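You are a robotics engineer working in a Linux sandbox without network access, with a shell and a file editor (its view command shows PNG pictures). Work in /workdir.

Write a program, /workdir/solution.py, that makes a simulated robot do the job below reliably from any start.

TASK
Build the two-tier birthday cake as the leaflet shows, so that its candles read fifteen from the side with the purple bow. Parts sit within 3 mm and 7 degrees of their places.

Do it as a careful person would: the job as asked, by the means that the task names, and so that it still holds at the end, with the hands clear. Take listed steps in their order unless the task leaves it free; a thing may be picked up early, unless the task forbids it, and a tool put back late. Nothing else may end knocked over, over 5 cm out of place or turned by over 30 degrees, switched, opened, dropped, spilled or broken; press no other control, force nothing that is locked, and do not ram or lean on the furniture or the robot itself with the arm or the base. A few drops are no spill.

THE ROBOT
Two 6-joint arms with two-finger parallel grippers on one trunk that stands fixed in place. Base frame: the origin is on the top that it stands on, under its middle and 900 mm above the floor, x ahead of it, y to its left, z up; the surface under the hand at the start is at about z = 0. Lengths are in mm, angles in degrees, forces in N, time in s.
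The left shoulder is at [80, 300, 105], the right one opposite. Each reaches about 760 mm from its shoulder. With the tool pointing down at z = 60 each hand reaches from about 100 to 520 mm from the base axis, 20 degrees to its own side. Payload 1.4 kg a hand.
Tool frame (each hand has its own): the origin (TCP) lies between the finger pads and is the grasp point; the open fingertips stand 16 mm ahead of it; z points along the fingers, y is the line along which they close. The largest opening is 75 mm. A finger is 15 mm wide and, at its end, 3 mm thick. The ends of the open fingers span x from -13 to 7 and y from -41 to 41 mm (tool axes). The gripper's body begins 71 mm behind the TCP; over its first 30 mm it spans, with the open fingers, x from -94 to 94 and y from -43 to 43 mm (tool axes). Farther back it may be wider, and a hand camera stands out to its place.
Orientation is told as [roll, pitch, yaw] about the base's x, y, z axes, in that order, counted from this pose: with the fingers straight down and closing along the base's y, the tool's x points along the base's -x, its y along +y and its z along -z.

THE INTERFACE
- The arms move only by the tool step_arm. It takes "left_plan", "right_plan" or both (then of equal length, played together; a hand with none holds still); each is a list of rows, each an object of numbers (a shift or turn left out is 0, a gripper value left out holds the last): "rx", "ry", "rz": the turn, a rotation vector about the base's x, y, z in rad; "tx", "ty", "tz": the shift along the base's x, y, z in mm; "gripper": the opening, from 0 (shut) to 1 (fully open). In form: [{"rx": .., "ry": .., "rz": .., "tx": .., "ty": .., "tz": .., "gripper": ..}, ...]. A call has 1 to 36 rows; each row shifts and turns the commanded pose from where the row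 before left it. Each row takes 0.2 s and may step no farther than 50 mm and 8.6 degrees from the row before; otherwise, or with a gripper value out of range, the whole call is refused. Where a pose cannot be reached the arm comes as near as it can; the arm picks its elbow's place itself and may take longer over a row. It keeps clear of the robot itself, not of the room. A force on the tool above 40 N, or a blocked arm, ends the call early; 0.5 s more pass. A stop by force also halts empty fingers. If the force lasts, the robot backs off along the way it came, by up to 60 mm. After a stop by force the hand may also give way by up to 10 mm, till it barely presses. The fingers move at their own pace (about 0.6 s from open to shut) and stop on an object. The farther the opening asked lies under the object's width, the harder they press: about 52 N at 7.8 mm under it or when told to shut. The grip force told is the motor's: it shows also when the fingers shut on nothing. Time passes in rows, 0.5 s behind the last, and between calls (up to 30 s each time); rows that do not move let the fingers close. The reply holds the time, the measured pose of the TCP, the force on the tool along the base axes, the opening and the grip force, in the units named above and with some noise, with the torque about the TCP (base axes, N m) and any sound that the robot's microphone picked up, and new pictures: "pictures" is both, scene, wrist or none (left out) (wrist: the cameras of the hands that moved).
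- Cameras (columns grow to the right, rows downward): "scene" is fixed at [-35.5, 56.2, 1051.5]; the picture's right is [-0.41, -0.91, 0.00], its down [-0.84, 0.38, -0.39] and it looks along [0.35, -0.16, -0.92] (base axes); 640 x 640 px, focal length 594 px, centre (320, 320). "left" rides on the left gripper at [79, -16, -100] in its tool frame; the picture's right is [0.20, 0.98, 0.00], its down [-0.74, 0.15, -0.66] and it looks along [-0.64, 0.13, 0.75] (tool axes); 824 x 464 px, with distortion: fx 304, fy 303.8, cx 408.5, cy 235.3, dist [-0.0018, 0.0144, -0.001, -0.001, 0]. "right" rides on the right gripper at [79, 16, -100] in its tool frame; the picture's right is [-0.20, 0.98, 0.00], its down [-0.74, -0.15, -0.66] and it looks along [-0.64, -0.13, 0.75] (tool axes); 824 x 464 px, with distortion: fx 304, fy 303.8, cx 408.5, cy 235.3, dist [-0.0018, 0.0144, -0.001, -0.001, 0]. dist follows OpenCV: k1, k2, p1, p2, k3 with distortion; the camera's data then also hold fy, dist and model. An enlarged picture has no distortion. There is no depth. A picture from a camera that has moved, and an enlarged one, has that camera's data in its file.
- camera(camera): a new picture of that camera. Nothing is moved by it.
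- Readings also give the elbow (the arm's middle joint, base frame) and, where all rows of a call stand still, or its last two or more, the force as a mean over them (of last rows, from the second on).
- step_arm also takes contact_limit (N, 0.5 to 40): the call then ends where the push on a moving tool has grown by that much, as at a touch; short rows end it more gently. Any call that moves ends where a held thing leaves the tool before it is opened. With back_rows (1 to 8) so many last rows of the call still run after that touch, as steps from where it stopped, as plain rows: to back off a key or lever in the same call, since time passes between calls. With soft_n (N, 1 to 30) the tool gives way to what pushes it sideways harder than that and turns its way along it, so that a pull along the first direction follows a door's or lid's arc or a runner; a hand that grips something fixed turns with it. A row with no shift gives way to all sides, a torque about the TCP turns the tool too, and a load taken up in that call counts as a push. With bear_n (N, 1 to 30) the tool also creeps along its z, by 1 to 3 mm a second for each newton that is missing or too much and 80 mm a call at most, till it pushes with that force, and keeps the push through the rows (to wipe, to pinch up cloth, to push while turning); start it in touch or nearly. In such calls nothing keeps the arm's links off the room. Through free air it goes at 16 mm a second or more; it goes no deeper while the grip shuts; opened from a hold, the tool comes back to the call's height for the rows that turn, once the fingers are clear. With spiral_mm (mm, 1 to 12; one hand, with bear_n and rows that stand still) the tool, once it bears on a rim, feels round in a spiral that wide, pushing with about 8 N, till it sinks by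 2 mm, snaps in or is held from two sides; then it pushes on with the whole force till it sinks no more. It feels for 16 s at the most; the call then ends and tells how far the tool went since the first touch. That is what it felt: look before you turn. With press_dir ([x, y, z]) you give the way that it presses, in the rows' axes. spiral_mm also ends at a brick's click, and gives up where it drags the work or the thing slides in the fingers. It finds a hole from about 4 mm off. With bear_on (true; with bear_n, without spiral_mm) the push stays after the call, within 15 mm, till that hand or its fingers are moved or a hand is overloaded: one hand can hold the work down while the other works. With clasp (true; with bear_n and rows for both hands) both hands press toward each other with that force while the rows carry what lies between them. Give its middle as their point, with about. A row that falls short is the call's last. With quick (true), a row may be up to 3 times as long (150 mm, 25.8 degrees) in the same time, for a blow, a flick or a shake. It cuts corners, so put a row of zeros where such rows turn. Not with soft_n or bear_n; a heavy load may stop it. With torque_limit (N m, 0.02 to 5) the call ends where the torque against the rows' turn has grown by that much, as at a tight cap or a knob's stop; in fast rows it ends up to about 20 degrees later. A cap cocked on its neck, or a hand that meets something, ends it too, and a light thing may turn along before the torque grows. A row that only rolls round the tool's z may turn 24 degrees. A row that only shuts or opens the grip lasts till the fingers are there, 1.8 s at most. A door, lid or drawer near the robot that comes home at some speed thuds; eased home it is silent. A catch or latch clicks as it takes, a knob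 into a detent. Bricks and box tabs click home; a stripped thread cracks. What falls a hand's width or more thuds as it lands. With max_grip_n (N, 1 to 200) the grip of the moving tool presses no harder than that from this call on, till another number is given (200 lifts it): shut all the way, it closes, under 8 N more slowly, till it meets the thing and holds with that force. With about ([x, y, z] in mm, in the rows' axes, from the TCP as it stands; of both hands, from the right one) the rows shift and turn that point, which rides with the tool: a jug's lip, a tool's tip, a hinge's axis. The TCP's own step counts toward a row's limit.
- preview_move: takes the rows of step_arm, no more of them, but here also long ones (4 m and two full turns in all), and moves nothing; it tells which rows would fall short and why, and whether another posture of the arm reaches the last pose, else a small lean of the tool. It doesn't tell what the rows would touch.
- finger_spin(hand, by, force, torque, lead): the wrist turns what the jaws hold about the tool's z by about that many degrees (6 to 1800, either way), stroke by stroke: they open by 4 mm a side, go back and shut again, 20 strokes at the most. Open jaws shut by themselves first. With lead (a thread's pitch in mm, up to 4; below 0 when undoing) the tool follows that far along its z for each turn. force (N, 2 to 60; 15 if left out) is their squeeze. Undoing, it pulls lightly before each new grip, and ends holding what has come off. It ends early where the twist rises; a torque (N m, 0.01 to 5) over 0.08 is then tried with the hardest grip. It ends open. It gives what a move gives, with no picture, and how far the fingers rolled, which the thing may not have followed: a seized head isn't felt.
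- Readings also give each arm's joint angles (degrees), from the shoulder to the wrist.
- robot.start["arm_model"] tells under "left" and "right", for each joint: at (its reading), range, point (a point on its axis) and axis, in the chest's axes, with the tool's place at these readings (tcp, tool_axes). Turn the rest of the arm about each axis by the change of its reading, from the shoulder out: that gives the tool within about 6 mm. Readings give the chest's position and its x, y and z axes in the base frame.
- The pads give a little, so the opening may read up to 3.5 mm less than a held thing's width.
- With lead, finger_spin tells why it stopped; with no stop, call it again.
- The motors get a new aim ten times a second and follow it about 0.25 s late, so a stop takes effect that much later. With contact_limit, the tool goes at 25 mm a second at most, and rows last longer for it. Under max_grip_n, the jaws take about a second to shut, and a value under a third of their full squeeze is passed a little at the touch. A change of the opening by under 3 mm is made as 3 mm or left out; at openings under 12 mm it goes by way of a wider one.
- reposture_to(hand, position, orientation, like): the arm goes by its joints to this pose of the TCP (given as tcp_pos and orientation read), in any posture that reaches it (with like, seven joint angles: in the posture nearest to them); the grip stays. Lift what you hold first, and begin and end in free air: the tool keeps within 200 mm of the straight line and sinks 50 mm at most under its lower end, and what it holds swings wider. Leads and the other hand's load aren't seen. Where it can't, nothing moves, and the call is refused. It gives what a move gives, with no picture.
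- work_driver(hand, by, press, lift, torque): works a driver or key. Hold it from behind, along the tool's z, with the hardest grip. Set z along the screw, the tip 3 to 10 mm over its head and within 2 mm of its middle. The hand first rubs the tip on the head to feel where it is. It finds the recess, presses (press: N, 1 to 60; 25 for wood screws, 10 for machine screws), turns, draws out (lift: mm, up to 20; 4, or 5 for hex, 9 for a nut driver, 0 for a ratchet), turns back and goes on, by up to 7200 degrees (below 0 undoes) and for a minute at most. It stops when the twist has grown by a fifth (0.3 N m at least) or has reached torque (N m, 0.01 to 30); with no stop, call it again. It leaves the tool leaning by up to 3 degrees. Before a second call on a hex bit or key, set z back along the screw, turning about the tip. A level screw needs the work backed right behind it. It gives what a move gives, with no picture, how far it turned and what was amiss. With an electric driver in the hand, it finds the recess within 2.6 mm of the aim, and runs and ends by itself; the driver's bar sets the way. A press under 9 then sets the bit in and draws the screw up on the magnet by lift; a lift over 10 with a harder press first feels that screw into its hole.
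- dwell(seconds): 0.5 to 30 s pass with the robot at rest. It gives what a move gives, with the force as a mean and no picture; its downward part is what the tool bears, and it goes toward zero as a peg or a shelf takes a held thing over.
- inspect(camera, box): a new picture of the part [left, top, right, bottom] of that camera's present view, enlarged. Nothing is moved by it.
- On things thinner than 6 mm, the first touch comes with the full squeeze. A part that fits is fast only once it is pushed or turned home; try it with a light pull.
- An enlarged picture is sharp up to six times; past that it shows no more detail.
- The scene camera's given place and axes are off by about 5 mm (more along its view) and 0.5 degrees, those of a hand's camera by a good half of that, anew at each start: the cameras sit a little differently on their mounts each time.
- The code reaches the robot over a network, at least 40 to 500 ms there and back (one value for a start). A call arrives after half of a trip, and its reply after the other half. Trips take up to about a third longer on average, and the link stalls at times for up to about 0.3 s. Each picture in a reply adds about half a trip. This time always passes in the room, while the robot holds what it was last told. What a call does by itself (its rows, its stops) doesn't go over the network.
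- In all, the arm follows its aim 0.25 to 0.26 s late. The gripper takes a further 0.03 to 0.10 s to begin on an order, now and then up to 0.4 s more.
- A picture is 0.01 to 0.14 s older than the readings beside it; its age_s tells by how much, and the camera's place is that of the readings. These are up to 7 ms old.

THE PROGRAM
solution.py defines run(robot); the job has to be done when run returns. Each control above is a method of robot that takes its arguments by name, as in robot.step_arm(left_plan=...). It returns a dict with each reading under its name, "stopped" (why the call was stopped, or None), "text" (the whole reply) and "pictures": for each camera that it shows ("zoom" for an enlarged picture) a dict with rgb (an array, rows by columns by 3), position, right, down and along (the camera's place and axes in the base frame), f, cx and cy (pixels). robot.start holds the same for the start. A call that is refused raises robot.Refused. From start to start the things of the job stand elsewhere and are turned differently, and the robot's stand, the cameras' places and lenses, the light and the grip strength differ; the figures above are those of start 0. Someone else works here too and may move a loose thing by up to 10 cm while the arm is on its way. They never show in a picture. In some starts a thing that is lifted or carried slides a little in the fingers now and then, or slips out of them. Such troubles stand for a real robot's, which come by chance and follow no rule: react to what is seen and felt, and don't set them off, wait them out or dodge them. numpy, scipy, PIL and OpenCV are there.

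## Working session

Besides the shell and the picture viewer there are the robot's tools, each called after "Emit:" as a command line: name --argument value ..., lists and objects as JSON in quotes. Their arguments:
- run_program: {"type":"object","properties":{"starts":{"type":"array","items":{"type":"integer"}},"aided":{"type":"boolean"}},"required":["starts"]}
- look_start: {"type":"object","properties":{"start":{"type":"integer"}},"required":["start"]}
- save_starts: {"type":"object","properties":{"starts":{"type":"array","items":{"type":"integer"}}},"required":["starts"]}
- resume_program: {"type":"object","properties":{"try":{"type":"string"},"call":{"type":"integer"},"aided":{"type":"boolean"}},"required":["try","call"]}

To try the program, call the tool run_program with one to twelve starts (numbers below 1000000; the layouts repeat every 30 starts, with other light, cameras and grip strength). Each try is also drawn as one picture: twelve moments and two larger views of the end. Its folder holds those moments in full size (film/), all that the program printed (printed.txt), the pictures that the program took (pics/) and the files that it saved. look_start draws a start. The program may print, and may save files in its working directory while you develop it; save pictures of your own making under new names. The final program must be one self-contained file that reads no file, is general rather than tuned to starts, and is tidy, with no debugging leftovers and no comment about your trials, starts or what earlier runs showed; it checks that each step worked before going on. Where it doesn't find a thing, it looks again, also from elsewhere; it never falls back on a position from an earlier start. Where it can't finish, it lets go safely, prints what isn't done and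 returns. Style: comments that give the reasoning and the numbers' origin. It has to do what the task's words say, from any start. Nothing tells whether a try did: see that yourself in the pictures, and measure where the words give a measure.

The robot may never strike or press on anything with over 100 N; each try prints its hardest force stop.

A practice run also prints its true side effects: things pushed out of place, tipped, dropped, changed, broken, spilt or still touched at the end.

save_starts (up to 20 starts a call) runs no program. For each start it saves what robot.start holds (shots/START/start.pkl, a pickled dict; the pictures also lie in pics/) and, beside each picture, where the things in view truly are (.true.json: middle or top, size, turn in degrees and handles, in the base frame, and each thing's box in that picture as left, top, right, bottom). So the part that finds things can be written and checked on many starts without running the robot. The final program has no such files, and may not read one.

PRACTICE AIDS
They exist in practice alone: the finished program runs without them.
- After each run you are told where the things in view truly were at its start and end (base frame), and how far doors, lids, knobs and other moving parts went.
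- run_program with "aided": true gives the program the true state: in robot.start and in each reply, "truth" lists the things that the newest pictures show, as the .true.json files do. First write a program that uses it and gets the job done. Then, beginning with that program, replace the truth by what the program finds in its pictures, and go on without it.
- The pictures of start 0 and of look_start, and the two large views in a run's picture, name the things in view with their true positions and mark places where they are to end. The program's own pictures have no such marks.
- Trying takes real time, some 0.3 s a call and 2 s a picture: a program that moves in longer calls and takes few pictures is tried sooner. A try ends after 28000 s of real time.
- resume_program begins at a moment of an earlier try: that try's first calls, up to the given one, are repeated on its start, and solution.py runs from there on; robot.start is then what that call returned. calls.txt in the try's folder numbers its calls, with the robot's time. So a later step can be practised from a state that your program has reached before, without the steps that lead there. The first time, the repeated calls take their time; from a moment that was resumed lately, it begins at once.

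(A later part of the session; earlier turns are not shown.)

```bash
cd /workdir; cat src/b_shapes.py; cat lg.py jl.py rp.py dv.py build.py; cat exp/x6.py
```

```text
# ---------------------------------------------------------------- shapes
# All sizes were measured in enlarged pictures. A shape stands on its origin with z up; x is
# the front (the bow's side) and y is to the right of someone who looks at the front.

FACETS = 24


class Piece:
    """A convex solid. With a colour, its outline is looked for, to within `rough` mm."""

    def __init__(self, corners, colour=None, rough=0.15):
        self.corners, self.colour, self.rough = np.asarray(corners, float), colour, rough
        planes = ConvexHull(self.corners).equations
        planes = planes[np.unique(planes.round(4) + 0.0, axis=0, return_index=True)[1]]
        self.planes = np.resize(planes, (FACETS + 2, 4))
        self.centre = (self.corners.min(0) + self.corners.max(0)) / 2
        self.radius = np.linalg.norm(self.corners - self.centre, axis=1).max()


class Solids:
    """Convex solids in one frame, for tests of sight lines and of clearance."""

    def __init__(self, planes, centres, radii):
        self.planes, self.centres, self.radii = planes, centres, radii

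    @classmethod
    def of(cls, pieces):
        return cls(*(np.array([getattr(p, key) for p in pieces]) for key in ("planes", "centre", "radius")))

    @classmethod
    def join(cls, sets):
        return cls(*(np.concatenate([getattr(s, key) for s in sets]) for key in ("planes", "centres", "radii")))

    def at(self, T):
        normals = self.planes[..., :3] @ T[:3, :3].T
        offsets = self.planes[..., 3] - normals @ T[:3, 3]
        return Solids(np.concatenate([normals, offsets[..., None]], -1), apply(T, self.centres), self.radii)

    def first_hit(self, eye, rays, grow=0.0):
        """How far each unit ray goes from the eye till it meets a solid, grown by `grow`."""
        to_centre = self.centres - eye
        along = np.maximum(to_centre @ rays.T, 0)
        near = (to_centre ** 2).sum(1)[:, None] - along ** 2 < (self.radii[:, None] + max(grow, 0)) ** 2
        hit = np.full(len(rays), np.inf)
        for k in np.flatnonzero(near.any(1)):
            which = np.flatnonzero(near[k])
            normals = self.planes[k, :, :3]
            slope = normals @ rays[which].T + 1e-12
            meet = (grow - normals @ eye - self.planes[k, :, 3])[:, None] / slope
            enter = np.where(slope < 0, meet, 0).max(0, initial=0)
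            leave = np.where(slope > 0, meet, np.inf).min(0)
            hit[which] = np.minimum(hit[which], np.where(enter < leave, enter, np.inf))
        return hit

    def hide(self, eye, points, grow=0.0):
        return self.first_hit(eye, unit(points - eye), grow) < np.linalg.norm(points - eye, axis=1)

    def gap(self, points, radii, far=40.0):
        """The gap of each sphere (..., 3) to the nearest solid: a lower bound, `far` at most."""
        flat = points.reshape(-1, 3).astype(np.float32)
        radii = np.broadcast_to(radii, points.shape[:-1]).ravel().astype(np.float32)
        gaps = np.full(len(flat), far, np.float32)
        if len(flat):
            reach = radii.max() + far
            outside = np.maximum(np.maximum(flat.min(0) - self.centres, self.centres - flat.max(0)), 0)
            x, y, z = flat.T.copy()
            for k in np.flatnonzero(np.linalg.norm(outside, axis=1) < self.radii + reach):
                a, b, c = self.centres[k].astype(np.float32)
                apart = np.sqrt((x - a) ** 2 + (y - b) ** 2 + (z - c) ** 2) - np.float32(self.radii[k]) - radii
                which = np.flatnonzero(apart < gaps)
                planes = self.planes[k].astype(np.float32)
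                flat_gap = (planes[:, :3] @ flat[which].T + planes[:, 3:]).max(0) - radii[which]
                gaps[which] = np.minimum(gaps[which], np.maximum(flat_gap, apart[which]))
        return gaps.reshape(points.shape[:-1])


class Mark:
    """A flat curve, anticlockwise from its visible side, with `colour` round it or inside it."""

    def __init__(self, points, colour, hole=True, rough=0.15):
        self.points, self.colour, self.hole, self.rough = np.asarray(points, float), colour, hole, rough
        self.tangents = unit(np.roll(self.points, -1, 0) - np.roll(self.points, 1, 0))
        self.normal = unit(cross(self.points - self.points.mean(0), self.tangents).sum(0))
        self.outward = cross(self.tangents, self.normal) * (-1 if hole else 1)


class Shape:
    def __init__(self, name, pieces, marks=(), round_=False):
        self.name, self.pieces, self.marks, self.round = name, pieces, marks, round_
        self.solids = Solids.of(pieces)
        corners = np.vstack([p.corners for p in pieces])
        self.corners = corners[ConvexHull(corners).vertices]
        self.middle = pose((0, 0, corners[:, 2].max() / 2))
        self.radius = np.linalg.norm(corners - self.middle[:3, 3], axis=1).max()

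    def samples(self):
        """For each colour, the top's first, some points that have it and some just beside them."""
        cloud = np.random.default_rng(0).uniform(self.corners.min(0) - 9, self.corners.max(0) + 9, (20000, 3))
        clear, found = self.solids.gap(cloud, 0) > 3, {}
        for colour in dict.fromkeys(p.colour for p in self.pieces[::-1] if p.colour):
            gap = Solids.of([p for p in self.pieces if p.colour == colour]).gap(cloud, 0)
            found[colour] = cloud[gap < -1.2][:20], cloud[clear & (gap < 8)][:24]
        return found

    def skin(self):
        """Up to 60 corners, spread over the shape, that stand for it in tests of clearance."""
        corners = np.vstack([p.corners for p in self.pieces])
        chosen, apart = [], np.linalg.norm(corners - corners.mean(0), axis=1)
        while len(chosen) < 60 and apart.max() > 11:
            chosen.append(corners[apart.argmax()])
            apart = np.minimum(apart, np.linalg.norm(corners - chosen[-1], axis=1))
        return np.array(chosen)

    def moved(self, T, twist):
        """Poses T changed by twists in the shape's own axes, about its middle."""
        return T @ self.middle @ from_twist(twist) @ inv(self.middle)

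    def squeezed(self, direction, ratio):
        """The shape squeezed to `ratio` of its width in a level direction; it bulges by 2 % across that."""
        along, across = unit(direction * (1, 1, 0)), unit(cross(direction, UP))
        M = np.eye(3) + (ratio - 1) * np.outer(along, along) + 0.02 * np.outer(across, across)
        return Shape(self.name, [Piece(p.corners @ M, p.colour, p.rough) for p in self.pieces],
                     [Mark(m.points @ M, m.colour, m.hole, m.rough) for m in self.marks])


def circle(radius, z, x=0.0, y=0.0, n=FACETS):
    a = 2 * np.pi * np.arange(n) / n
    return np.c_[x + radius * np.cos(a), y + radius * np.sin(a), np.full(n, z)]


def lathe(profile, colour=None, x=0.0, y=0.0, rough=0.15):
    """A stack of cones through (z, radius) pairs; 1.004 makes the facets straddle the circle."""
    return [Piece(np.vstack([circle(1.004 * r0, z0, x, y), circle(1.004 * r1, z1, x, y)]), colour, rough)
            for (z0, r0), (z1, r1) in zip(profile, profile[1:]) if z1 > z0]


def box(xs, ys, zs, colour=None, rough=0.15):
    return [Piece(list(itertools.product(xs, ys, zs)), colour, rough)]


def stroke(path):
    """A candle's digit: lines 8 mm wide through (y, z above the digit's foot), 12 mm deep."""
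    pieces = []
    for a, b in zip(np.array(path, float), np.array(path[1:], float)):
        turn = np.arctan2(b[1] - a[1], b[0] - a[0]) + np.linspace(-90, 90, 6) * DEG
        cap = 4.1 * np.c_[np.cos(turn), np.sin(turn)]
        pieces.append(Piece([(x, y, z + CANDLE_PEG) for y, z in np.vstack([b + cap, a - cap]) for x in (-6, 6)],
                            "purple", 0.3))
    return pieces


def border(corners, step):
    corners = np.array(corners, float)
    return np.vstack([np.linspace(a, b, int(np.linalg.norm(b - a) / step) + 2)[1:-1]
                      for a, b in zip(corners, np.roll(corners, -1, 0))])


def scallops(radius, depth, count, z):
    ring = circle(1, 0, n=8 * count)
    return ring * (radius + depth * np.cos(count * np.arctan2(ring[:, 1:2], ring[:, :1]))) + (0, 0, z)


BIG_TOP, SMALL_TOP, SMALL_PEG, CANDLE_PEG = 80.0, 62.0, 8.0, 18.0
PILLAR_HOLES = [(31.9 * a, 31.9 * b) for a in (1, -1) for b in (1, -1)]
ROSE_HOLES = {"yellow rose": [(78.8, 0.0), (-78.8, 0.0)], "red rose": [(0.0, 78.8), (0.0, -78.8)]}
SLOTS = {"candle 1": (30.0, -18.0), "candle 5": (30.0, 18.0)}

BIG_CAKE = Shape("large cake", lathe([(0, 120), (3, 120), (3, 106), (12, 106), (12, 101), (BIG_TOP, 101)]), [
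    *(Mark(circle(8, BIG_TOP, x, y), "icing", rough=0.5) for x, y in PILLAR_HOLES),
    *(Mark(circle(4, BIG_TOP, x, y, 12), "icing", rough=0.5) for holes in ROSE_HOLES.values() for x, y in holes),
    Mark(circle(119.8, 3.5, n=120), "gold", False, 0.7)])
PILLAR = Shape("pillar", lathe([(0, 3.5), (7, 7), (32, 7), (32, 12), (37, 12), (42, 9), (80, 9), (85, 12), (94, 12)],
                               "white"), round_=True)
ROSES = {name: Shape(name, lathe([(0, 1), (5, 2.55), (24, 2.55)], "green")
                     + lathe([(24, 7), (33, 15), (37, 15), (47, 7.5)], name.split()[0], rough=1.0), round_=True)
         for name in ROSE_HOLES}
SMALL_CAKE = Shape("small cake", [
    *(p for x, y in PILLAR_HOLES for p in lathe([(0, 3), (SMALL_PEG, 4.5)], None, x, y)),
    *lathe([(SMALL_PEG, 71), (12, 71), (12, 59), (19, 59), (19, 55.7), (50, 55.7)]),
    *lathe([(SMALL_TOP, 5.9), (98, 5.9), (102, 4.6)], "white"),
    *lathe([(50, 55.7), (59, 55.7), (SMALL_TOP, 52.5)], "pink", rough=0.5)],
    [Mark(scallops(72.5, 1.5, 16, 12), "white", False, 0.4)]
    + [Mark(border([(x + 2.3 * a, y + 5.3 * b, SMALL_TOP) for a, b in ((1, 1), (-1, 1), (-1, -1), (1, -1))], 1.6), "icing")
       for x, y in SLOTS.values()])
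CROWN = Shape("crown", lathe([(0, 9.6), (39, 9.6), (46, 15), (58, 16)], "gold", rough=0.25) + lathe([(58, 16), (70, 19)]),
              round_=True)
BLADE = box((-1.8, 1.8), (-5, 5), (0, CANDLE_PEG))
CANDLES = {
    "candle 1": Shape("candle 1", BLADE + stroke([(-7.4, 4), (7.4, 4)]) + stroke([(0.6, 4), (0.6, 42.2), (-8.2, 34.3)])),
    "candle 5": Shape("candle 5", BLADE + stroke([(8, 42.2), (-6, 42.2), (-6.7, 25.6), (-1, 27.4), (6, 24.7), (9.3, 16),
                                                 (6.5, 7.4), (-0.5, 4), (-5.5, 5.5), (-9.2, 9)]))}

PLANK = box((-139.3, 139.3), (-129.3, 129.3), (0, 9), "wood", 0.7)
RAIL_HOLES = (-93, -31, 31, 93)
BOARDS = {
    "left": Shape("trimmings board",
                  PLANK + box((-78, -42), (-120, 120), (9, 44)) + box((42, 78), (-120, 120), (9, 36)),
                  [Mark(circle(r, z, x, y, n), "wood", rough=0.3)
                   for x, z, r, n in ((-60, 43.5, 7.6, 20), (60, 35.4, 3.3, 12)) for y in RAIL_HOLES]),
    "right": Shape("tier board", PLANK + box((83, 117), (-112, 17), (10, 30)) + lathe([(10, 5), (30, 5)], None, 100, 85)
                   + box((-96, 5), (-77, -63), (10, 30)) + box((-96, 5), (23, 37), (10, 30)))}
PAGE = [(96, -210, 3), (96, 210, 3), (-54, 210, 265), (-54, -210, 265)]
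LEAFLET = Shape("leaflet", [Piece(PAGE + [(-97, y, 0) for y in (-210, 210)])],
                [Mark(border(PAGE, 9), "white", False, 1.5)])
BOTTLE = Shape("bottle", lathe([(0, 33), (165, 33), (212, 15)]), round_=True)
BOTTLE_CAP = Shape("bottle cap", lathe([(0, 16), (14, 16)], "white"), round_=True)


def finger_part(*sections):
    """From sections (z, least x, greatest x, thickness); y counts from the finger's inner face."""
    return Piece([(x, y, z) for z, x0, x1, thick in sections for x in (x0, x1) for y in (0, thick)])


FINGER_SECTIONS = [(16, -1, 5, 2.5), (4, -12, 7, 5.5), (-28, -40, 8, 15), (-42, -62, 8, 30), (-64, -62, 8, 30)]
FINGER = [finger_part(*FINGER_SECTIONS[:3]), finger_part(*FINGER_SECTIONS[2:]),
          finger_part((-42, -62, -60, 30), (-48, -97, -60, 20), (-60, -97, -60, 20))]
FINGERS = {s: Solids.of([Piece(p.corners * (1, s, 1)) for p in FINGER]) for s in (1, -1)}
PALM = Solids.of(box((-95, 6), (-47, 47), (-84, -54)) + lathe([(-195, 30), (-80, 30)], None, -44))
LENS = {hand: Solids.of(box((72, 102), (-18 * s - 14, -18 * s + 14), (-126, -96))
                        + box((-20, 80), (-20 * s, 6 * s), (-120, -106))) for hand, s in SIDE.items()}
LINK = {length: Solids.of(lathe([(-35, 38), (length + 35, 38)])) for length in (UPPER_ARM, FOREARM, WRIST_LINK)}


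def gripper_solids(hand, width, with_camera=True):
    sets = [FINGERS[s].at(pose((0, s * width / 2, 0))) for s in (1, -1)] + [PALM]
    return Solids.join(sets + [LENS[hand]] * with_camera)


def arm_solids(hand, q, width, with_camera=True):
    tool, points = chain(hand, q)
    across = rot(2, q[0])[:, 1]
    sets = [gripper_solids(hand, width, with_camera).at(tool)]
    sets += [link.at(pose(a, frame(b - a, across))) for link, a, b in zip(LINK.values(), points, points[1:])]
    outward = cross(points[2] - points[3], across)
    sets.append(LINK[WRIST_LINK].at(pose(points[3] - unit(outward) * 10, frame(-outward, across))))
    return Solids.join(sets)
# python3 lg.py RUN from to : calls in brief
import sys,pickle,numpy as np
L=pickle.load(open(f'/workdir/runs/{sys.argv[1]}/log.pkl','rb'));n0=int(sys.argv[4]) if len(sys.argv)>4 else 0
for i in range(int(sys.argv[2]),min(int(sys.argv[3])+1,len(L)+n0)):
    n,k,r=L[i-n0];hs=[h for h in('left','right') if h+'_plan' in k] or [k.get('hand','left')];h=hs[0]
    rows=k.get(h+'_plan',[]);o={a:b for a,b in k.items() if not a.endswith('_plan')}
    s=np.array([[x.get(c,0) for c in('tx','ty','tz')] for x in rows]).reshape(-1,3).sum(0).round(1)
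    print(i,f"t{r.get('time')}",h[0],len(rows),s,'g',[round(x['gripper']*75,1) for x in rows if 'gripper' in x],o,'->',r.get(h+'_tcp_pos'),'F',r.get(h+'_force'),'w',r.get(h+'_gripper_width'),r.get(h+'_finger_force'),r['stopped'] or '',' '.join(l for l in r['text'].split('\n') if not l.startswith(('left_','right_','time','chest')))[:260])
# python3 jl.py RUN hand from to : aims against readings
import sys;from dv import *
L=pickle.load(open(f'/workdir/runs/{sys.argv[1]}/log.pkl','rb'));h=sys.argv[2];a,b=int(sys.argv[3]),int(sys.argv[4])
aim=tool_reading(L[0][2],h)
for i,(n,k,r) in enumerate(L[:b+1]):
    if n=='step_arm' and h+'_plan' in k:
        for x in k[h+'_plan']:
            aim=pose(aim[:3,3]+[x.get(c,0) for c in('tx','ty','tz')],Rotation.from_rotvec([x.get(c,0) for c in('rx','ry','rz')]).as_matrix()@aim[:3,:3])
        if r['stopped'] or 'out of reach' in r['text']: aim=tool_reading(r,h)
        if i>=a:
            q=inverse(h,tool_reading(r,h));print(i,'q',(q/DEG).round(2),'aim-q',((inverse(h,aim)-q)/DEG).round(2),r[h+'_tcp_pos'],r[h+'_force'],r[h+'_torque'])
# replay helpers: run the present code against the logged replies of a run
from dv import *
import sol
_t=open('/workdir/exp/tail.py').read()
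_t=_t.split('_measure=')[0].replace('def print','def print_')
_t=_t.replace(",BOTTLE_CAP)",")")
exec(_t)
class End(Exception): pass
class Fake:
    class Refused(Exception): pass
    def __init__(s,L,n,stop=None): s.L=L;s.n=n;s.start=L[0][2];s.stop=stop;s.truth=[]
    def __getattr__(s,name):
        if name.startswith('__'): raise AttributeError(name)
        def f(**k):
            s.n+=1
            if s.n>=len(s.L) or (s.stop and s.n>s.stop): raise End
            n,kk,r=s.L[s.n]
            if n!=name or ('pictures' in kk)!=('pictures' in k): raise End(f'diverged at {s.n}: {n} {name}')
            if r['pictures']: s.truth=r.get('truth',[])
            return r
        return f
def resume(run,n,stop=None,f=None):
    global LOG
    L=loadrun(run);LOG=Fake(L,n,stop)
    job=Un(open(f'/workdir/runs/{run}/'+(f or f'ck{n}.pkl'),'rb')).load()
    return job,LOG
def show(w,view,things,s=1.5):
    im=None
    for t in things:
        l=w.fit(view,t)
        if l is not None: im=draw(view,l,im,s);print(t.shape.name,'share %.2f n%d/%d'%(l.share,l.count,l.whole),(l.twist*[1,1,1,57,57,57]).round(1))
        else: print(t.shape.name,'none')
    return im if im is not None else draw(view,None,None,s)
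def save(ims,cols=2):
    if os.path.exists('/workdir/tmp/a.png'): os.remove('/workdir/tmp/a.png')
    ims=list(ims)
    while len(ims)%cols: ims.append(np.zeros_like(ims[0]))
    Image.fromarray(np.vstack([np.hstack(ims[i:i+cols]) for i in range(0,len(ims),cols)])).save('/workdir/tmp/a.png')
def stateat(L,n):
    st={}
    for _,k,r in L[:n+1]:
        if 'left_tcp_pos' in r:
            for h in HANDS:
                q=inverse(h,tool_reading(r,h));tr=np.zeros(6)
                if h in st: tr=np.clip(st[h].travel+(q-st[h].q)/(.5*DEG),-1,1)
                st[h]=ArmState(q,tr,r[h+'_gripper_width'])
    return st
def scaled(shape,M):
    ms=[]
    for m in shape.marks:
        k=Mark(m.points@M,m.colour,True,m.rough)
        if (k.outward*m.outward).sum()<0: k.outward=-k.outward
        ms.append(k)
    s=Shape(shape.name,[Piece(p.corners@M,p.colour,p.rough) for p in shape.pieces],ms);s.middle=shape.middle
    return s
def fitscale(w,v,t,d,ratios,others=(1,),sp=(1.5,1.5,1.5,2,2,2)):
    out=[];P=w.P.copy();w.loosen(t,sp);e=cross(d,UP)
    for r in ratios:
        for o in others:
            t.shape=scaled(SMALL_CAKE,np.eye(3)-(1-r)*np.outer(d,d)-(1-o)*np.outer(e,e));l=w.fit(v,t)
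            if l is not None:
                res=np.sqrt(np.average(np.minimum(l.edges**2,2)))
                out.append((round(l.share,2),round(r,3),o,l))
    t.shape=SMALL_CAKE;w.P=P
    return sorted(out,key=lambda x:-x[0])
# development helpers
import os,sys,glob,json,pickle,time,subprocess
os.environ.setdefault('OMP_NUM_THREADS','1');os.environ.setdefault('OPENBLAS_NUM_THREADS','1')
exec(open('/workdir/build.py').read(),{})
sys.path.insert(0,'/workdir/build');sys.path.insert(0,'/workdir')
import sol
from sol import *
from PIL import Image
from mont import mont
np.set_printoptions(linewidth=220,suppress=True,precision=2)
def loadrun(run):
    d=f'/workdir/runs/{run}';L=pickle.load(open(d+'/log.pkl','rb'));fs={}
    for f in sorted(glob.glob(d+'/pics/*.png'),key=lambda f:int(os.path.basename(f).split('_')[0])):
        fs.setdefault(os.path.basename(f)[:-4].split('_',1)[1],[]).append(f)
    for n,k,r in L:
        for c,p in r['pictures'].items():
            f=fs[c].pop(0)
            if 'rgb' not in p: p['rgb']=np.array(Image.open(f).convert('RGB'))
    return L
SURV=[0,1,32,5,6,9,10,11,12,18,20,24]
def tool_reading(r,h): return pose(r[h+'_tcp_pos'],Rotation.from_euler('xyz',r[h+'_orientation'],degrees=True).as_matrix()@TOOL_DOWN)
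def views_of(L):
    V=[];st={};T={}
    for n,k,r in L:
        for t in r.get('truth',[]): T[(t['name'],tuple(t['centre']))]=t
        if 'left_tcp_pos' in r:
            for h in HANDS:
                q=inverse(h,tool_reading(r,h));tr=np.zeros(6)
                if h in st: tr=np.clip(st[h].travel+(q-st[h].q)/(.5*DEG),-1,1)
                st[h]=ArmState(q,tr,r[h+'_gripper_width'])
        for c,p in r['pictures'].items():
            if c in HANDS: V.append(View(c,p,dict(st)))
    return V,list(T.values())
def draw(view,lines,im=None,s=1):
    im=cv2.resize(view.rgb,None,fx=s,fy=s,interpolation=cv2.INTER_CUBIC) if im is None else im
    if lines is not None:
        for p,n,e,t in zip(lines.pixels,lines.normals,lines.edges,lines.trust):
            a=(p+.5)*s-.5;cv2.circle(im,(int(a[0]*16),int(a[1]*16)),int(16*max(.6,s/3)),(0,255,0) if t>.6 else (255,0,0),-1,cv2.LINE_AA,4)
    return im
def crop(view,lines,size=300,pad=12):
    lo=lines.pixels.min(0);hi=lines.pixels.max(0);c=(lo+hi)/2;w=(hi-lo).max()/2+pad;s=size/(2*w)
    M=np.array([[s,0,size/2-s*c[0]],[0,s,size/2-s*c[1]]]);im=cv2.warpAffine(view.rgb,M,(size,size),flags=cv2.INTER_CUBIC)
    for p,t in zip(lines.pixels,lines.trust):
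        a=M@np.r_[p,1];cv2.circle(im,(int(a[0]*16),int(a[1]*16)),20,(0,255,0) if t>.6 else (255,0,255),-1,cv2.LINE_AA,4)
    return im
def truthT(t,dz=0): return pose((t['centre'][0],t['centre'][1],dz),rot(2,(t['yaw']-90)*DEG))
def named(TR,n): return [t for t in TR if t['name']==n]
def rectv(w,v,T,xr,yr,s=2,g=10,gain=1.3,axes=(0,1)):
    xs=np.arange(xr[0],xr[1],1/s);ys=np.arange(yr[1],yr[0],-1/s)
    X=T[:3,3]+xs[None,:,None]*T[:3,axes[0]]+ys[:,None,None]*T[:3,axes[1]]
    u=v.pixels(apply(inv(w.camera(v)),X));im=cv2.remap(v.rgb,u.astype(np.float32),None,cv2.INTER_CUBIC)
    im=(255*(im/255.)**(1/gain)).astype(np.uint8);o=im.copy()
    for x in range(int(np.ceil(xr[0]/g))*g,int(xr[1]),g): a=int(round((x-xr[0])*s));cv2.line(o,(a,0),(a,9999),(0,255,255),1)
    for y in range(int(np.ceil(yr[0]/g))*g,int(yr[1]),g): a=int(round((yr[1]-y)*s));cv2.line(o,(0,a),(9999,a),(0,255,255),1)
    im=cv2.addWeighted(im,.7,o,.3,0);gg=g*(1 if g*s>34 else 2)
    for x in range(int(np.ceil(xr[0]/gg))*gg,int(xr[1]),gg): cv2.putText(im,str(x),(int((x-xr[0])*s)+1,11),0,.38,(255,255,0),1)
    for y in range(int(np.ceil(yr[0]/gg))*gg,int(yr[1]),gg): cv2.putText(im,str(y),(1,int((yr[1]-y)*s)-1),0,.38,(255,255,0),1)
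    return im

def surveyed(s):
    V,TR=views_of(loadrun(f'007_start{s}'));w=World(V[0].arms);w.arms=V[-1].arms;cake=find_landmarks(w,V)
    tt=[truthT(named(TR,n)[0]) for n in ('large pink cake','dark trimmings board','dark tier board','leaflet')]
    cake.T=quarter_turn_nearest(cake.T,tt[0])
    a=np.array([complex(*T[:2,3]) for T in tt]);b=np.array([complex(*t.T[:2,3]) for t in w.things[:4]])
    r=((b-b.mean())*np.conj(a-a.mean())).sum();r/=abs(r);o=b.mean()-r*a.mean()
    w.G=pose((o.real,o.imag,0),rot(2,np.angle(r)));w.tt=tt   # true frame -> estimated frame
    return w,V,TR
ALL={x.name:x for x in (BIG_CAKE,LEAFLET,*BOARDS.values(),*STATIONS,BOTTLE,BOTTLE_CAP)}
def loadw(f):
    w,V,TR=pickle.load(open(f,'rb'))
    for t in w.things: t.shape=ALL[t.shape.name]
    return w,V,TR
def lean(G): return int(round(np.arctan2(G[2,0],-G[2,2])/DEG))
import glob,sys,os
s='\n\n'.join(open(f).read() for f in sorted(glob.glob('/workdir/'+os.environ.get('SRC','src')+'/*.py')))
os.makedirs('/workdir/build',exist_ok=True)
if not os.path.exists('/workdir/build/sol.py') or open('/workdir/build/sol.py').read()!=s: open('/workdir/build/sol.py','w').write(s)
if sys.argv[0].endswith('build.py'):
    if 'final' in sys.argv: open('/workdir/solution.py','w').write(s)
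    if 'dev' in sys.argv:
        a=[x for x in sys.argv[2:] if not x.endswith('.py')];r=(a[0],int(a[1])) if a else None
        x=''.join(open(f).read() for f in sys.argv[2:] if f.endswith('.py'))
        open('/workdir/solution.py','w').write('import os\nos.environ["OPENBLAS_NUM_THREADS"]="1"\n'+s+f'\nRESUME={r!r}\n'+open('/workdir/exp/tail.py').read()+x)

SURVEY.pop('left')
# each stage: ask, limit, extra readings
Q=[[(15.5,200,0),(10.9,200,2),(0,1,2),(None,4,1),(None,9.5,2)],
   [(14.4,200,0),(8.5,1.5,3),(None,4.5,1),(None,9.5,2)],
   [(14.4,200,0),(10.6,1.5,2),(0,1.5,2),(None,4.5,1),(None,9.5,2)],
   [(15.5,200,0),(10.5,200,3),(8.5,1,2),(None,4,1),(None,9.5,2)]]
def _run(robot):
    s=int(os.getcwd().split('start')[-1]);rng=np.random.default_rng(s)
    Lookout.find_bow=Lookout.cover=Lookout.find_missing=lambda *a:None
    job=Job(robot);job.eyes.survey();w=job.world;rig=job.rig;sm=w.named(SMALL_CAKE)[0];g=Grips.of(SMALL_CAKE);h='right';arm=job.arms[h]
    lean=np.degrees(np.arccos(-g.T[:,0,2,2]))
    p=best_grip(sm,h,g,pick_costs(w,h,sm,g,sm.T)+np.where(np.abs(lean-30)<1,0,50)[:,None]+20*(((sm.T@g.T)[...,0,2])<0.3));print(fplan(p))
    def tool(b,y=0): return sm.T@p.grip@pose((0,y,-b))
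    rig.go(h,w.readings_for(h,tool(BACK)),26,[UNSEEN.at(pose((0,0,-30)))])
    W=np.diag([1,1,.7,25,25,25])
    for k in range(N):
        if k%5==0:
            arm.slide(tool(BACK/2),26);w.loosen(sm,(2,2,.3,.2,.2,2));job.eyes.look(h,sm)
        y=rng.uniform(-.7,.7);arm.slide(tool(0,y));arm.settle(tool(0,y),np.zeros(3),W,1.5,2)
        t='';least=99
        try:
            for ask,most,n in Q[s%len(Q)]:
                t+=f" |{'' if ask is None else ask},{most}"
                for i in range(n+1):
                    try: arm.send(np.zeros((1,6)),None if i else ask,**({} if i else dict(max_grip_n=most)))
                    finally: t+=f' {arm.state.width}/{arm.squeeze:.1f}';least=min(least,arm.state.width)
        except Setback as e: t+=' !'
        print('SHUT',t)
        with contextlib.suppress(Setback): arm.send(np.zeros((3,6)),24,max_grip_n=200)
        if least<8.2: break
    arm.slide(tool(BACK));print('end')
N=10
```

```bash
cd /workdir; ls runs | sed 's/_start.*//' | uniq -c | tail -12; for s in 109 111 113 117 119; do echo == $s; grep SHUT runs/020_start$s/log.txt | cut -c1-220 | head -12; done
```

```text
     12 014
     12 015
     12 016
     12 017
      6 018
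     12 019
     12 020
      8 021
      2 022
      1 023
     10 024
     12 025
== 109
[39 t88 c5] SHUT 0 ask 8.5 off 0.8 w0 16.0 max 5 [(10.8, 3.6), (11.0, 4.1), (11.0, 3.8), (11.0, 4.1), '|', (10.1, 6.2), (10.1, 6.0), (9.9, 5.7), (9.9, 5.2)] 
[50 t101 c5] SHUT 1 ask 8.5 off 0.9 w0 15.8 max 6 [(10.4, 3.3), (10.4, 2.9), (10.4, 3.2), (10.3, 3.0), '|', (9.7, 8.2), (9.7, 7.0), (9.5, 7.1), (9.5, 7.0)] 
[61 t114 c5] SHUT 2 ask 8.5 off -0.1 w0 15.7 max 5 [(10.1, 2.9), (10.1, 3.0), (10.1, 3.4), (10.1, 3.2), '|', (9.7, 8.1), (9.5, 7.9), (9.5, 7.7), (9.4, 6.5)] 
[73 t128 c5] SHUT 3 ask 8.5 off -1.1 w0 16.4 max 6 [(10.6, 2.8), (10.4, 2.4), (10.4, 2.3), (10.4, 2.4), '|', (10.1, 8.6), (9.7, 7.1), (9.5, 5.9), (9.5, 6.1)] 
[84 t140 c5] SHUT 4 ask 8.5 off 0.5 w0 16.6 max 5 [(10.6, 3.5), (10.6, 2.9), (10.6, 3.7), (10.6, 3.6), '|', (9.9, 6.9), (9.7, 5.7), (9.7, 5.6), (9.7, 5.8)] 
[98 t157 c5] SHUT 5 ask 8.5 off 2.3 w0 15.7 max 6 [(10.1, 2.3), (10.1, 3.1), (10.3, 3.2), (10.3, 2.8), '|', (9.7, 8.1), (9.5, 7.3), (9.5, 7.3), (9.5, 7.1)] 
== 111
[41 t90 c4] SHUT 0 ask 8.5 off -0.1 w0 15.8 max 5 [(10.5, 5.7), (10.4, 4.7), (10.4, 4.3), (10.4, 5.0), '|', (9.9, 8.1), (9.9, 7.6), (9.9, 7.4), (9.7, 6.9)] 
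[53 t104 c4] SHUT 1 ask 8.5 off 0.3 w0 15.6 max 6 [(10.0, 2.5), (10.4, 3.6), (10.2, 3.8), (10.2, 3.4), '|', (9.7, 8.1), (9.5, 7.1), (9.5, 6.5), (9.5, 6.2)] 
[64 t115 c5] SHUT 2 ask 8.5 off 0.2 w0 15.5 max 5 [(10.4, 16.7), (9.7, 3.1), (9.9, 3.7), (9.9, 3.9), '|', (9.5, 9.3), (9.4, 8.0), (9.4, 7.4), (9.4, 6.6)] 
== 113
[40 t85 c4] SHUT 0 ask 8.5 off -0.6 w0 16.0 max 5 [(10.5, 3.2), (10.5, 2.7), (10.5, 2.5), (10.5, 2.6), '|', (9.9, 8.5), (9.7, 7.8), (9.7, 6.4), (9.7, 7.0)] 
[51 t96 c4] SHUT 1 ask 8.5 off -0.3 w0 15.6 max 6 [(9.4, 3.0), (9.5, 4.5), (9.7, 5.0), (9.7, 5.1), '|', (9.7, 4.6), (9.7, 4.9), (9.7, 5.0), (9.7, 5.0)] 
== 117
[40 t86 c5] SHUT 0 ask 8.5 off 1.0 w0 15.5 max 5 [(10.4, 4.1), (10.4, 4.2), (10.4, 3.5), (10.4, 4.0), '|', (10.1, 8.1), (9.7, 6.8), (9.7, 7.0), (9.7, 7.1)] 
[51 t98 c5] SHUT 1 ask 8.5 off -0.0 w0 15.8 max 6 [(10.4, 3.3), (10.4, 3.2), (10.4, 3.2), (10.4, 3.0), '|', (10.1, 7.5), (9.7, 7.3), (9.7, 7.1), (9.7, 6.7)] 
[62 t111 c5] SHUT 2 ask 8.5 off -0.3 w0 15.5 max 5 [(10.1, 3.1), (10.1, 3.5), (10.4, 2.7), (10.4, 2.8), '|', (9.7, 7.1), (9.7, 7.0), (9.7, 7.0), (9.7, 6.9)] 
[73 t123 c5] SHUT 3 ask 8.5 off 0.5 w0 15.5 max 6 [(10.1, 3.3), (10.1, 2.6), (10.1, 3.1), (10.4, 3.6), '|', (9.7, 7.8), (9.7, 6.9), (9.7, 6.6), (9.7, 6.5)] 
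[84 t135 c5] SHUT 4 ask 8.5 off -0.5 w0 15.5 max 5 [(10.4, 3.3), (10.4, 2.4), (10.4, 2.8), (10.4, 3.1), '|', (10.1, 7.6), (9.7, 6.7), (9.7, 6.7), (9.7, 6.2)] 
[97 t149 c5] SHUT 5 ask 8.5 off -0.1 w0 15.8 max 6 [(10.1, 3.4), (10.4, 3.5), (10.4, 3.2), (10.4, 4.0), '|', (10.1, 7.9), (9.7, 6.6), (9.7, 6.5), (9.7, 6.3)] 
[108 t162 c5] SHUT 6 ask 8.5 off -1.5 w0 16.6 max 5 [(10.8, 2.5), (10.8, 2.6), (10.8, 2.5), (10.8, 2.1), '|', (10.1, 7.1), (10.1, 6.6), (10.1, 5.6), (9.7, 8.3)] 
== 119
[39 t96 c4] SHUT 0 ask 8.5 off 1.6 w0 15.7 max 5 [(10.5, 3.9), (10.5, 4.1), (10.5, 4.5), (10.8, 4.1), '|', (10.1, 7.8), (9.8, 6.7), (9.8, 6.5), (9.8, 6.3)] 
[50 t111 c4] SHUT 1 ask 8.5 off 1.0 w0 15.7 max 6 [(9.4, 3.1), (9.4, 4.9), (9.4, 5.1), (9.4, 5.1), '|', (9.4, 5.4), (9.4, 4.5), (9.4, 5.4), (9.4, 5.5)] 
```

```bash
cd /workdir; for d in runs/022_start* runs/023_start* runs/024_start*; do echo == $d; grep -E 'SHUT|shut' $d/log.txt | cut -c1-200 | head -3; done | head -120
```

```text
== runs/022_start120
== runs/022_start123
== runs/023_start123
== runs/024_start120
[37 t89 c5] SHUT w0 16.0 ask 8.5 max 200: 10.8/21.1(0.9) 9.4/8.3 9.2/7.9 9.2/8.0 9.2/8.4
[43 t96 c5] SHUT! w0 16.2 ask 8.5 max 200: 10.7/23.4(1.0) 8.1/52.0 6.1/52.0
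== runs/024_start121
[35 t83 c5] SHUT! w0 75.1 ask 64.4 max 200: 65.0/4.4(1.1) 64.4/1.9
[45 t94 c5] SHUT! w0 75.1 ask 63.4 max 200: 64.1/4.8(1.1) 63.5/1.7
[59 t108 c6] SHUT w0 75.1 ask 62.4 max 200: 63.2/5.5(1.1) 63.2/6.4 62.9/4.2 62.9/4.1 62.9/4.5
== runs/024_start123
[38 t83 c4] SHUT w0 74.9 ask 6.4 max 5: 67.1/5.1(1.2) 66.7/4.1 66.7/4.7 67.1/4.3 67.1/4.8
[39 t85 c4] SHUT! w0 74.9 ask 6.4 max 5: 67.1/5.1(1.2) 66.7/4.1 66.7/4.7 67.1/4.3 67.1/4.8
[53 t100 c5] SHUT w0 74.9 ask 6.4 max 7: 67.1/4.7(1.5) 67.1/5.0 67.1/5.3 67.1/5.5 67.1/6.0
== runs/024_start124
[39 t82 c4] SHUT w0 16.0 ask 8.5 max 200: 10.4/20.6(1.0) 8.9/7.9 8.9/8.5 8.9/8.2 8.9/8.1
[44 t89 c4] SHUT! w0 16.0 ask 8.5 max 200: 10.1/21.9(0.9) 7.0/53.5
== runs/024_start125
[38 t87 c6] SHUT w0 74.7 ask 64.4 max 200: 65.0/4.8(0.9) 65.0/6.0 65.0/6.1 65.0/6.1 65.0/5.5
[39 t88 c6] SHUT! w0 74.7 ask 64.4 max 200: 65.0/4.8(0.9) 65.0/6.0 65.0/6.1 65.0/6.1 65.0/5.5
[56 t106 c6] SHUT! w0 74.9 ask 63.4 max 200: 63.5/5.9(1.1) 63.3/5.3
== runs/024_start126
[34 t89 c7] SHUT! w0 74.9 ask 62.4 max 200: 60.1/8.6(1.5)
[43 t100 c7] SHUT! w0 74.9 ask 60.4 max 200: 59.8/0.4(1.4)
[54 t114 c7] SHUT! w0 74.9 ask 58.4 max 200: 58.0/17.9(1.2) 59.4/0.6
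== runs/024_start127
[37 t89 c5] SHUT w0 74.9 ask 6.4 max 5: 65.2/9.0(1.7) 59.8/20.4 55.8/7.1 55.4/6.2 55.4/6.4
[59 t121 c5] SHUT w0 74.9 ask 6.4 max 7: 63.4/13.5(1.7) 58.3/21.1 57.6/4.4 57.6/4.0 57.6/3.9
[80 t154 c6] SHUT w0 74.9 ask 6.4 max 7: 64.1/8.8(1.5) 61.2/3.9 60.5/3.4 59.8/2.8 59.8/2.2
== runs/024_start128
[37 t94 c5] SHUT! w0 16.5 ask 8.5 max 200: 9.4/16.0(2.0) 9.2/8.7 7.0/56.2
== runs/024_start130
[34 t82 c5] SHUT! w0 75.0 ask 62.4 max 200: 60.5/6.3(1.2)
[43 t92 c5] SHUT! w0 75.0 ask 60.4 max 200: 59.0/8.5(1.3)
[55 t105 c5] SHUT! w0 74.9 ask 58.4 max 200: 56.6/10.2(1.4)
== runs/024_start132
[38 t103 c5] SHUT w0 16.5 ask 8.5 max 200: 10.7/21.3(1.3) 9.3/8.7 9.3/8.4 9.3/8.3 9.3/8.0
[46 t115 c5] SHUT w0 16.2 ask 8.5 max 200: 10.4/20.2(1.2) 9.0/8.5 9.0/8.9 9.0/8.8 9.0/8.6
[51 t124 c5] SHUT! w0 16.2 ask 8.5 max 200: 10.1/20.7(1.4) 7.0/50.7grep: runs/022_start120/log.txt: No such file or directory
grep: runs/022_start123/log.txt: No such file or directory
grep: runs/023_start123/log.txt: No such file or directory
```

```bash
cd /workdir; for s in 111 113 119 109; do echo == $s; tail -4 runs/020_start$s/log.txt | cut -c1-200; done; python3 lg.py 020_start113 41 64 | cut -c1-330
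```

```text
== 111
[53 t104 c4] SHUT 1 ask 8.5 off 0.3 w0 15.6 max 6 [(10.0, 2.5), (10.4, 3.6), (10.2, 3.8), (10.2, 3.4), '|', (9.7, 8.1), (9.5, 7.1), (9.5, 6.5), (9.5, 6.2)] 
[64 t115 c5] SHUT 2 ask 8.5 off 0.2 w0 15.5 max 5 [(10.4, 16.7), (9.7, 3.1), (9.9, 3.7), (9.9, 3.9), '|', (9.5, 9.3), (9.4, 8.0), (9.4, 7.4), (9.4, 6.6)] 
[72 t125 c5] SETBACK the right arm stopped: stopped in row 1 (right hand): the held thing left the tool; the commanded pose is now the measured one
[72 t125 c5] lost 3 16.3 6
== 113
[40 t85 c4] SHUT 0 ask 8.5 off -0.6 w0 16.0 max 5 [(10.5, 3.2), (10.5, 2.7), (10.5, 2.5), (10.5, 2.6), '|', (9.9, 8.5), (9.7, 7.8), (9.7, 6.4), (9.7, 7.0)] 
[51 t96 c4] SHUT 1 ask 8.5 off -0.3 w0 15.6 max 6 [(9.4, 3.0), (9.5, 4.5), (9.7, 5.0), (9.7, 5.1), '|', (9.7, 4.6), (9.7, 4.9), (9.7, 5.0), (9.7, 5.0)] 
[56 t103 c4] SETBACK the right arm stopped: stopped in row 1 (right hand): the held thing left the tool; the commanded pose is now the measured one
[56 t103 c4] lost 2 16.7 5
== 119
[39 t96 c4] SHUT 0 ask 8.5 off 1.6 w0 15.7 max 5 [(10.5, 3.9), (10.5, 4.1), (10.5, 4.5), (10.8, 4.1), '|', (10.1, 7.8), (9.8, 6.7), (9.8, 6.5), (9.8, 6.3)] 
[50 t111 c4] SHUT 1 ask 8.5 off 1.0 w0 15.7 max 6 [(9.4, 3.1), (9.4, 4.9), (9.4, 5.1), (9.4, 5.1), '|', (9.4, 5.4), (9.4, 4.5), (9.4, 5.4), (9.4, 5.5)] 
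[56 t120 c4] SETBACK the right arm stopped: stopped in row 1 (right hand): the held thing left the tool; the commanded pose is now the measured one
[56 t120 c4] lost 2 15.7 5
== 109
[87 t144 c5]   see r small cake  0.84 n181/226 s1.8 [-1.2  1.3 -1.   0.1  0.1 -0.3] err [ 2.4 -0.6  0.5] tilt 1/0
[98 t157 c5] SHUT 5 ask 8.5 off 2.3 w0 15.7 max 6 [(10.1, 2.3), (10.1, 3.1), (10.3, 3.2), (10.3, 2.8), '|', (9.7, 8.1), (9.5, 7.3), (9.5, 7.3), (9.5, 7.1)] 
[103 t165 c5] SETBACK the right arm stopped: stopped in row 2 (right hand): the held thing left the tool; the commanded pose is now the measured one
[103 t165 c5] lost 6 15.5 5
41 t86.4 r 3 [0. 0. 0.] g [24.0] {'max_grip_n': 200} -> [318.6, -321.0, 106.3] F [-0.6, -1.2, -0.8] w 23.6 0.2  right joints allow a turn about the tool's z of: [70.0, -180.0]
42 t87.5 r 2 [-1.1 -2.6  1.6] g [] {} -> [318.6, -321.4, 106.5] F [0.8, 0.3, 2.4] w 23.6 0.1  right joints allow a turn about the tool's z of: [70.0, -170.0]
43 t88.7 r 2 [0. 0. 0.] g [16.1] {'max_grip_n': 200} -> [318.3, -321.5, 106.1] F [2.1, -0.2, 2.0] w 15.6 0.0  right joints allow a turn about the tool's z of: [70.0, -170.0]
44 t90.6 r 2 [0. 0. 0.] g [8.5] {'max_grip_n': 6} -> [318.9, -321.3, 106.2] F [2.5, -0.5, 1.8] w 9.4 3.0  right joints allow a turn about the tool's z of: [70.0, -170.0]
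45 t91.4 r 1 [0. 0. 0.] g [] {} -> [318.9, -321.2, 106.1] F [2.5, -0.6, 2.3] w 9.5 4.5  right joints allow a turn about the tool's z of: [70.0, -170.0]
46 t92.2 r 1 [0. 0. 0.] g [] {} -> [318.9, -321.2, 106.1] F [2.2, -0.3, 2.2] w 9.7 5.0  right joints allow a turn about the tool's z of: [70.0, -170.0]
47 t93.0 r 1 [0. 0. 0.] g [] {} -> [318.9, -321.2, 106.1] F [0.5, -0.2, 1.8] w 9.7 5.1  right joints allow a turn about the tool's z of: [70.0, -170.0]
48 t93.9 r 1 [0. 0. 0.] g [] {'max_grip_n': 9.5} -> [318.8, -321.2, 106.1] F [2.8, -0.7, 2.7] w 9.7 4.6  right joints allow a turn about the tool's z of: [70.0, -170.0]
49 t94.7 r 1 [0. 0. 0.] g [] {} -> [318.8, -321.2, 106.1] F [0.8, 0.7, 2.6] w 9.7 4.9  right joints allow a turn about the tool's z of: [70.0, -170.0]
50 t95.5 r 1 [0. 0. 0.] g [] {} -> [318.8, -321.2, 106.1] F [1.2, 0.2, 2.7] w 9.7 5.0  right joints allow a turn about the tool's z of: [70.0, -170.0]
51 t96.3 r 1 [0. 0. 0.] g [] {} -> [318.8, -321.2, 106.1] F [1.6, 0.1, 2.5] w 9.7 5.0  right joints allow a turn about the tool's z of: [70.0, -170.0]
52 t97.7 r 3 [0. 0. 0.] g [24.0] {'max_grip_n': 200} -> [318.2, -321.5, 105.4] F [1.6, -0.2, 1.9] w 23.6 0.2  right joints allow a turn about the tool's z of: [70.0, -170.0]
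53 t98.7 r 2 [2.8 1.5 4.2] g [] {} -> [318.4, -321.1, 105.8] F [-2.9, -1.0, -2.0] w 23.6 0.1  right joints allow a turn about the tool's z of: [70.0, -180.0]
54 t100.0 r 2 [0. 0. 0.] g [16.3] {'max_grip_n': 200} -> [318.5, -321.3, 106.0] F [-1.7, -0.5, -1.6] w 16.7 0.0  right joints allow a turn about the tool's z of: [70.0, -180.0]
55 t101.9 r 2 [0. 0. 0.] g [8.5] {'max_grip_n': 5} -> [318.4, -320.9, 107.2] F [-1.1, -0.8, 0.0] w 8.8 29.3  right joints allow a turn about the tool's z of: [70.0, -180.0]
56 t102.6 r 1 [0. 0. 0.] g [] {} -> [318.4, -321.1, 107.2] F [-1.8, -0.1, -0.9] w 9.5 3.1 stopped in row 1 (right hand): the held thing left the tool; the commanded pose is now the measured one right joints allow a turn about the tool's z of: [70.0, -180.0] stopped in row 1 (right hand): the held thing left the tool; the command
57 t104.0 r 3 [0. 0. 0.] g [24.0] {'max_grip_n': 200} -> [318.3, -321.3, 107.2] F [0.2, -0.3, 0.2] w 23.5 0.0  right joints allow a turn about the tool's z of: [70.0, -180.0]
58 t105.6 r 5 [-11.1  13.4  36.8] g [] {} -> [305.7, -305.7, 135.6] F [0.1, -0.8, -2.1] w 23.5 0.0  right joints allow a turn about the tool's z of: [70.0, -180.0]
```

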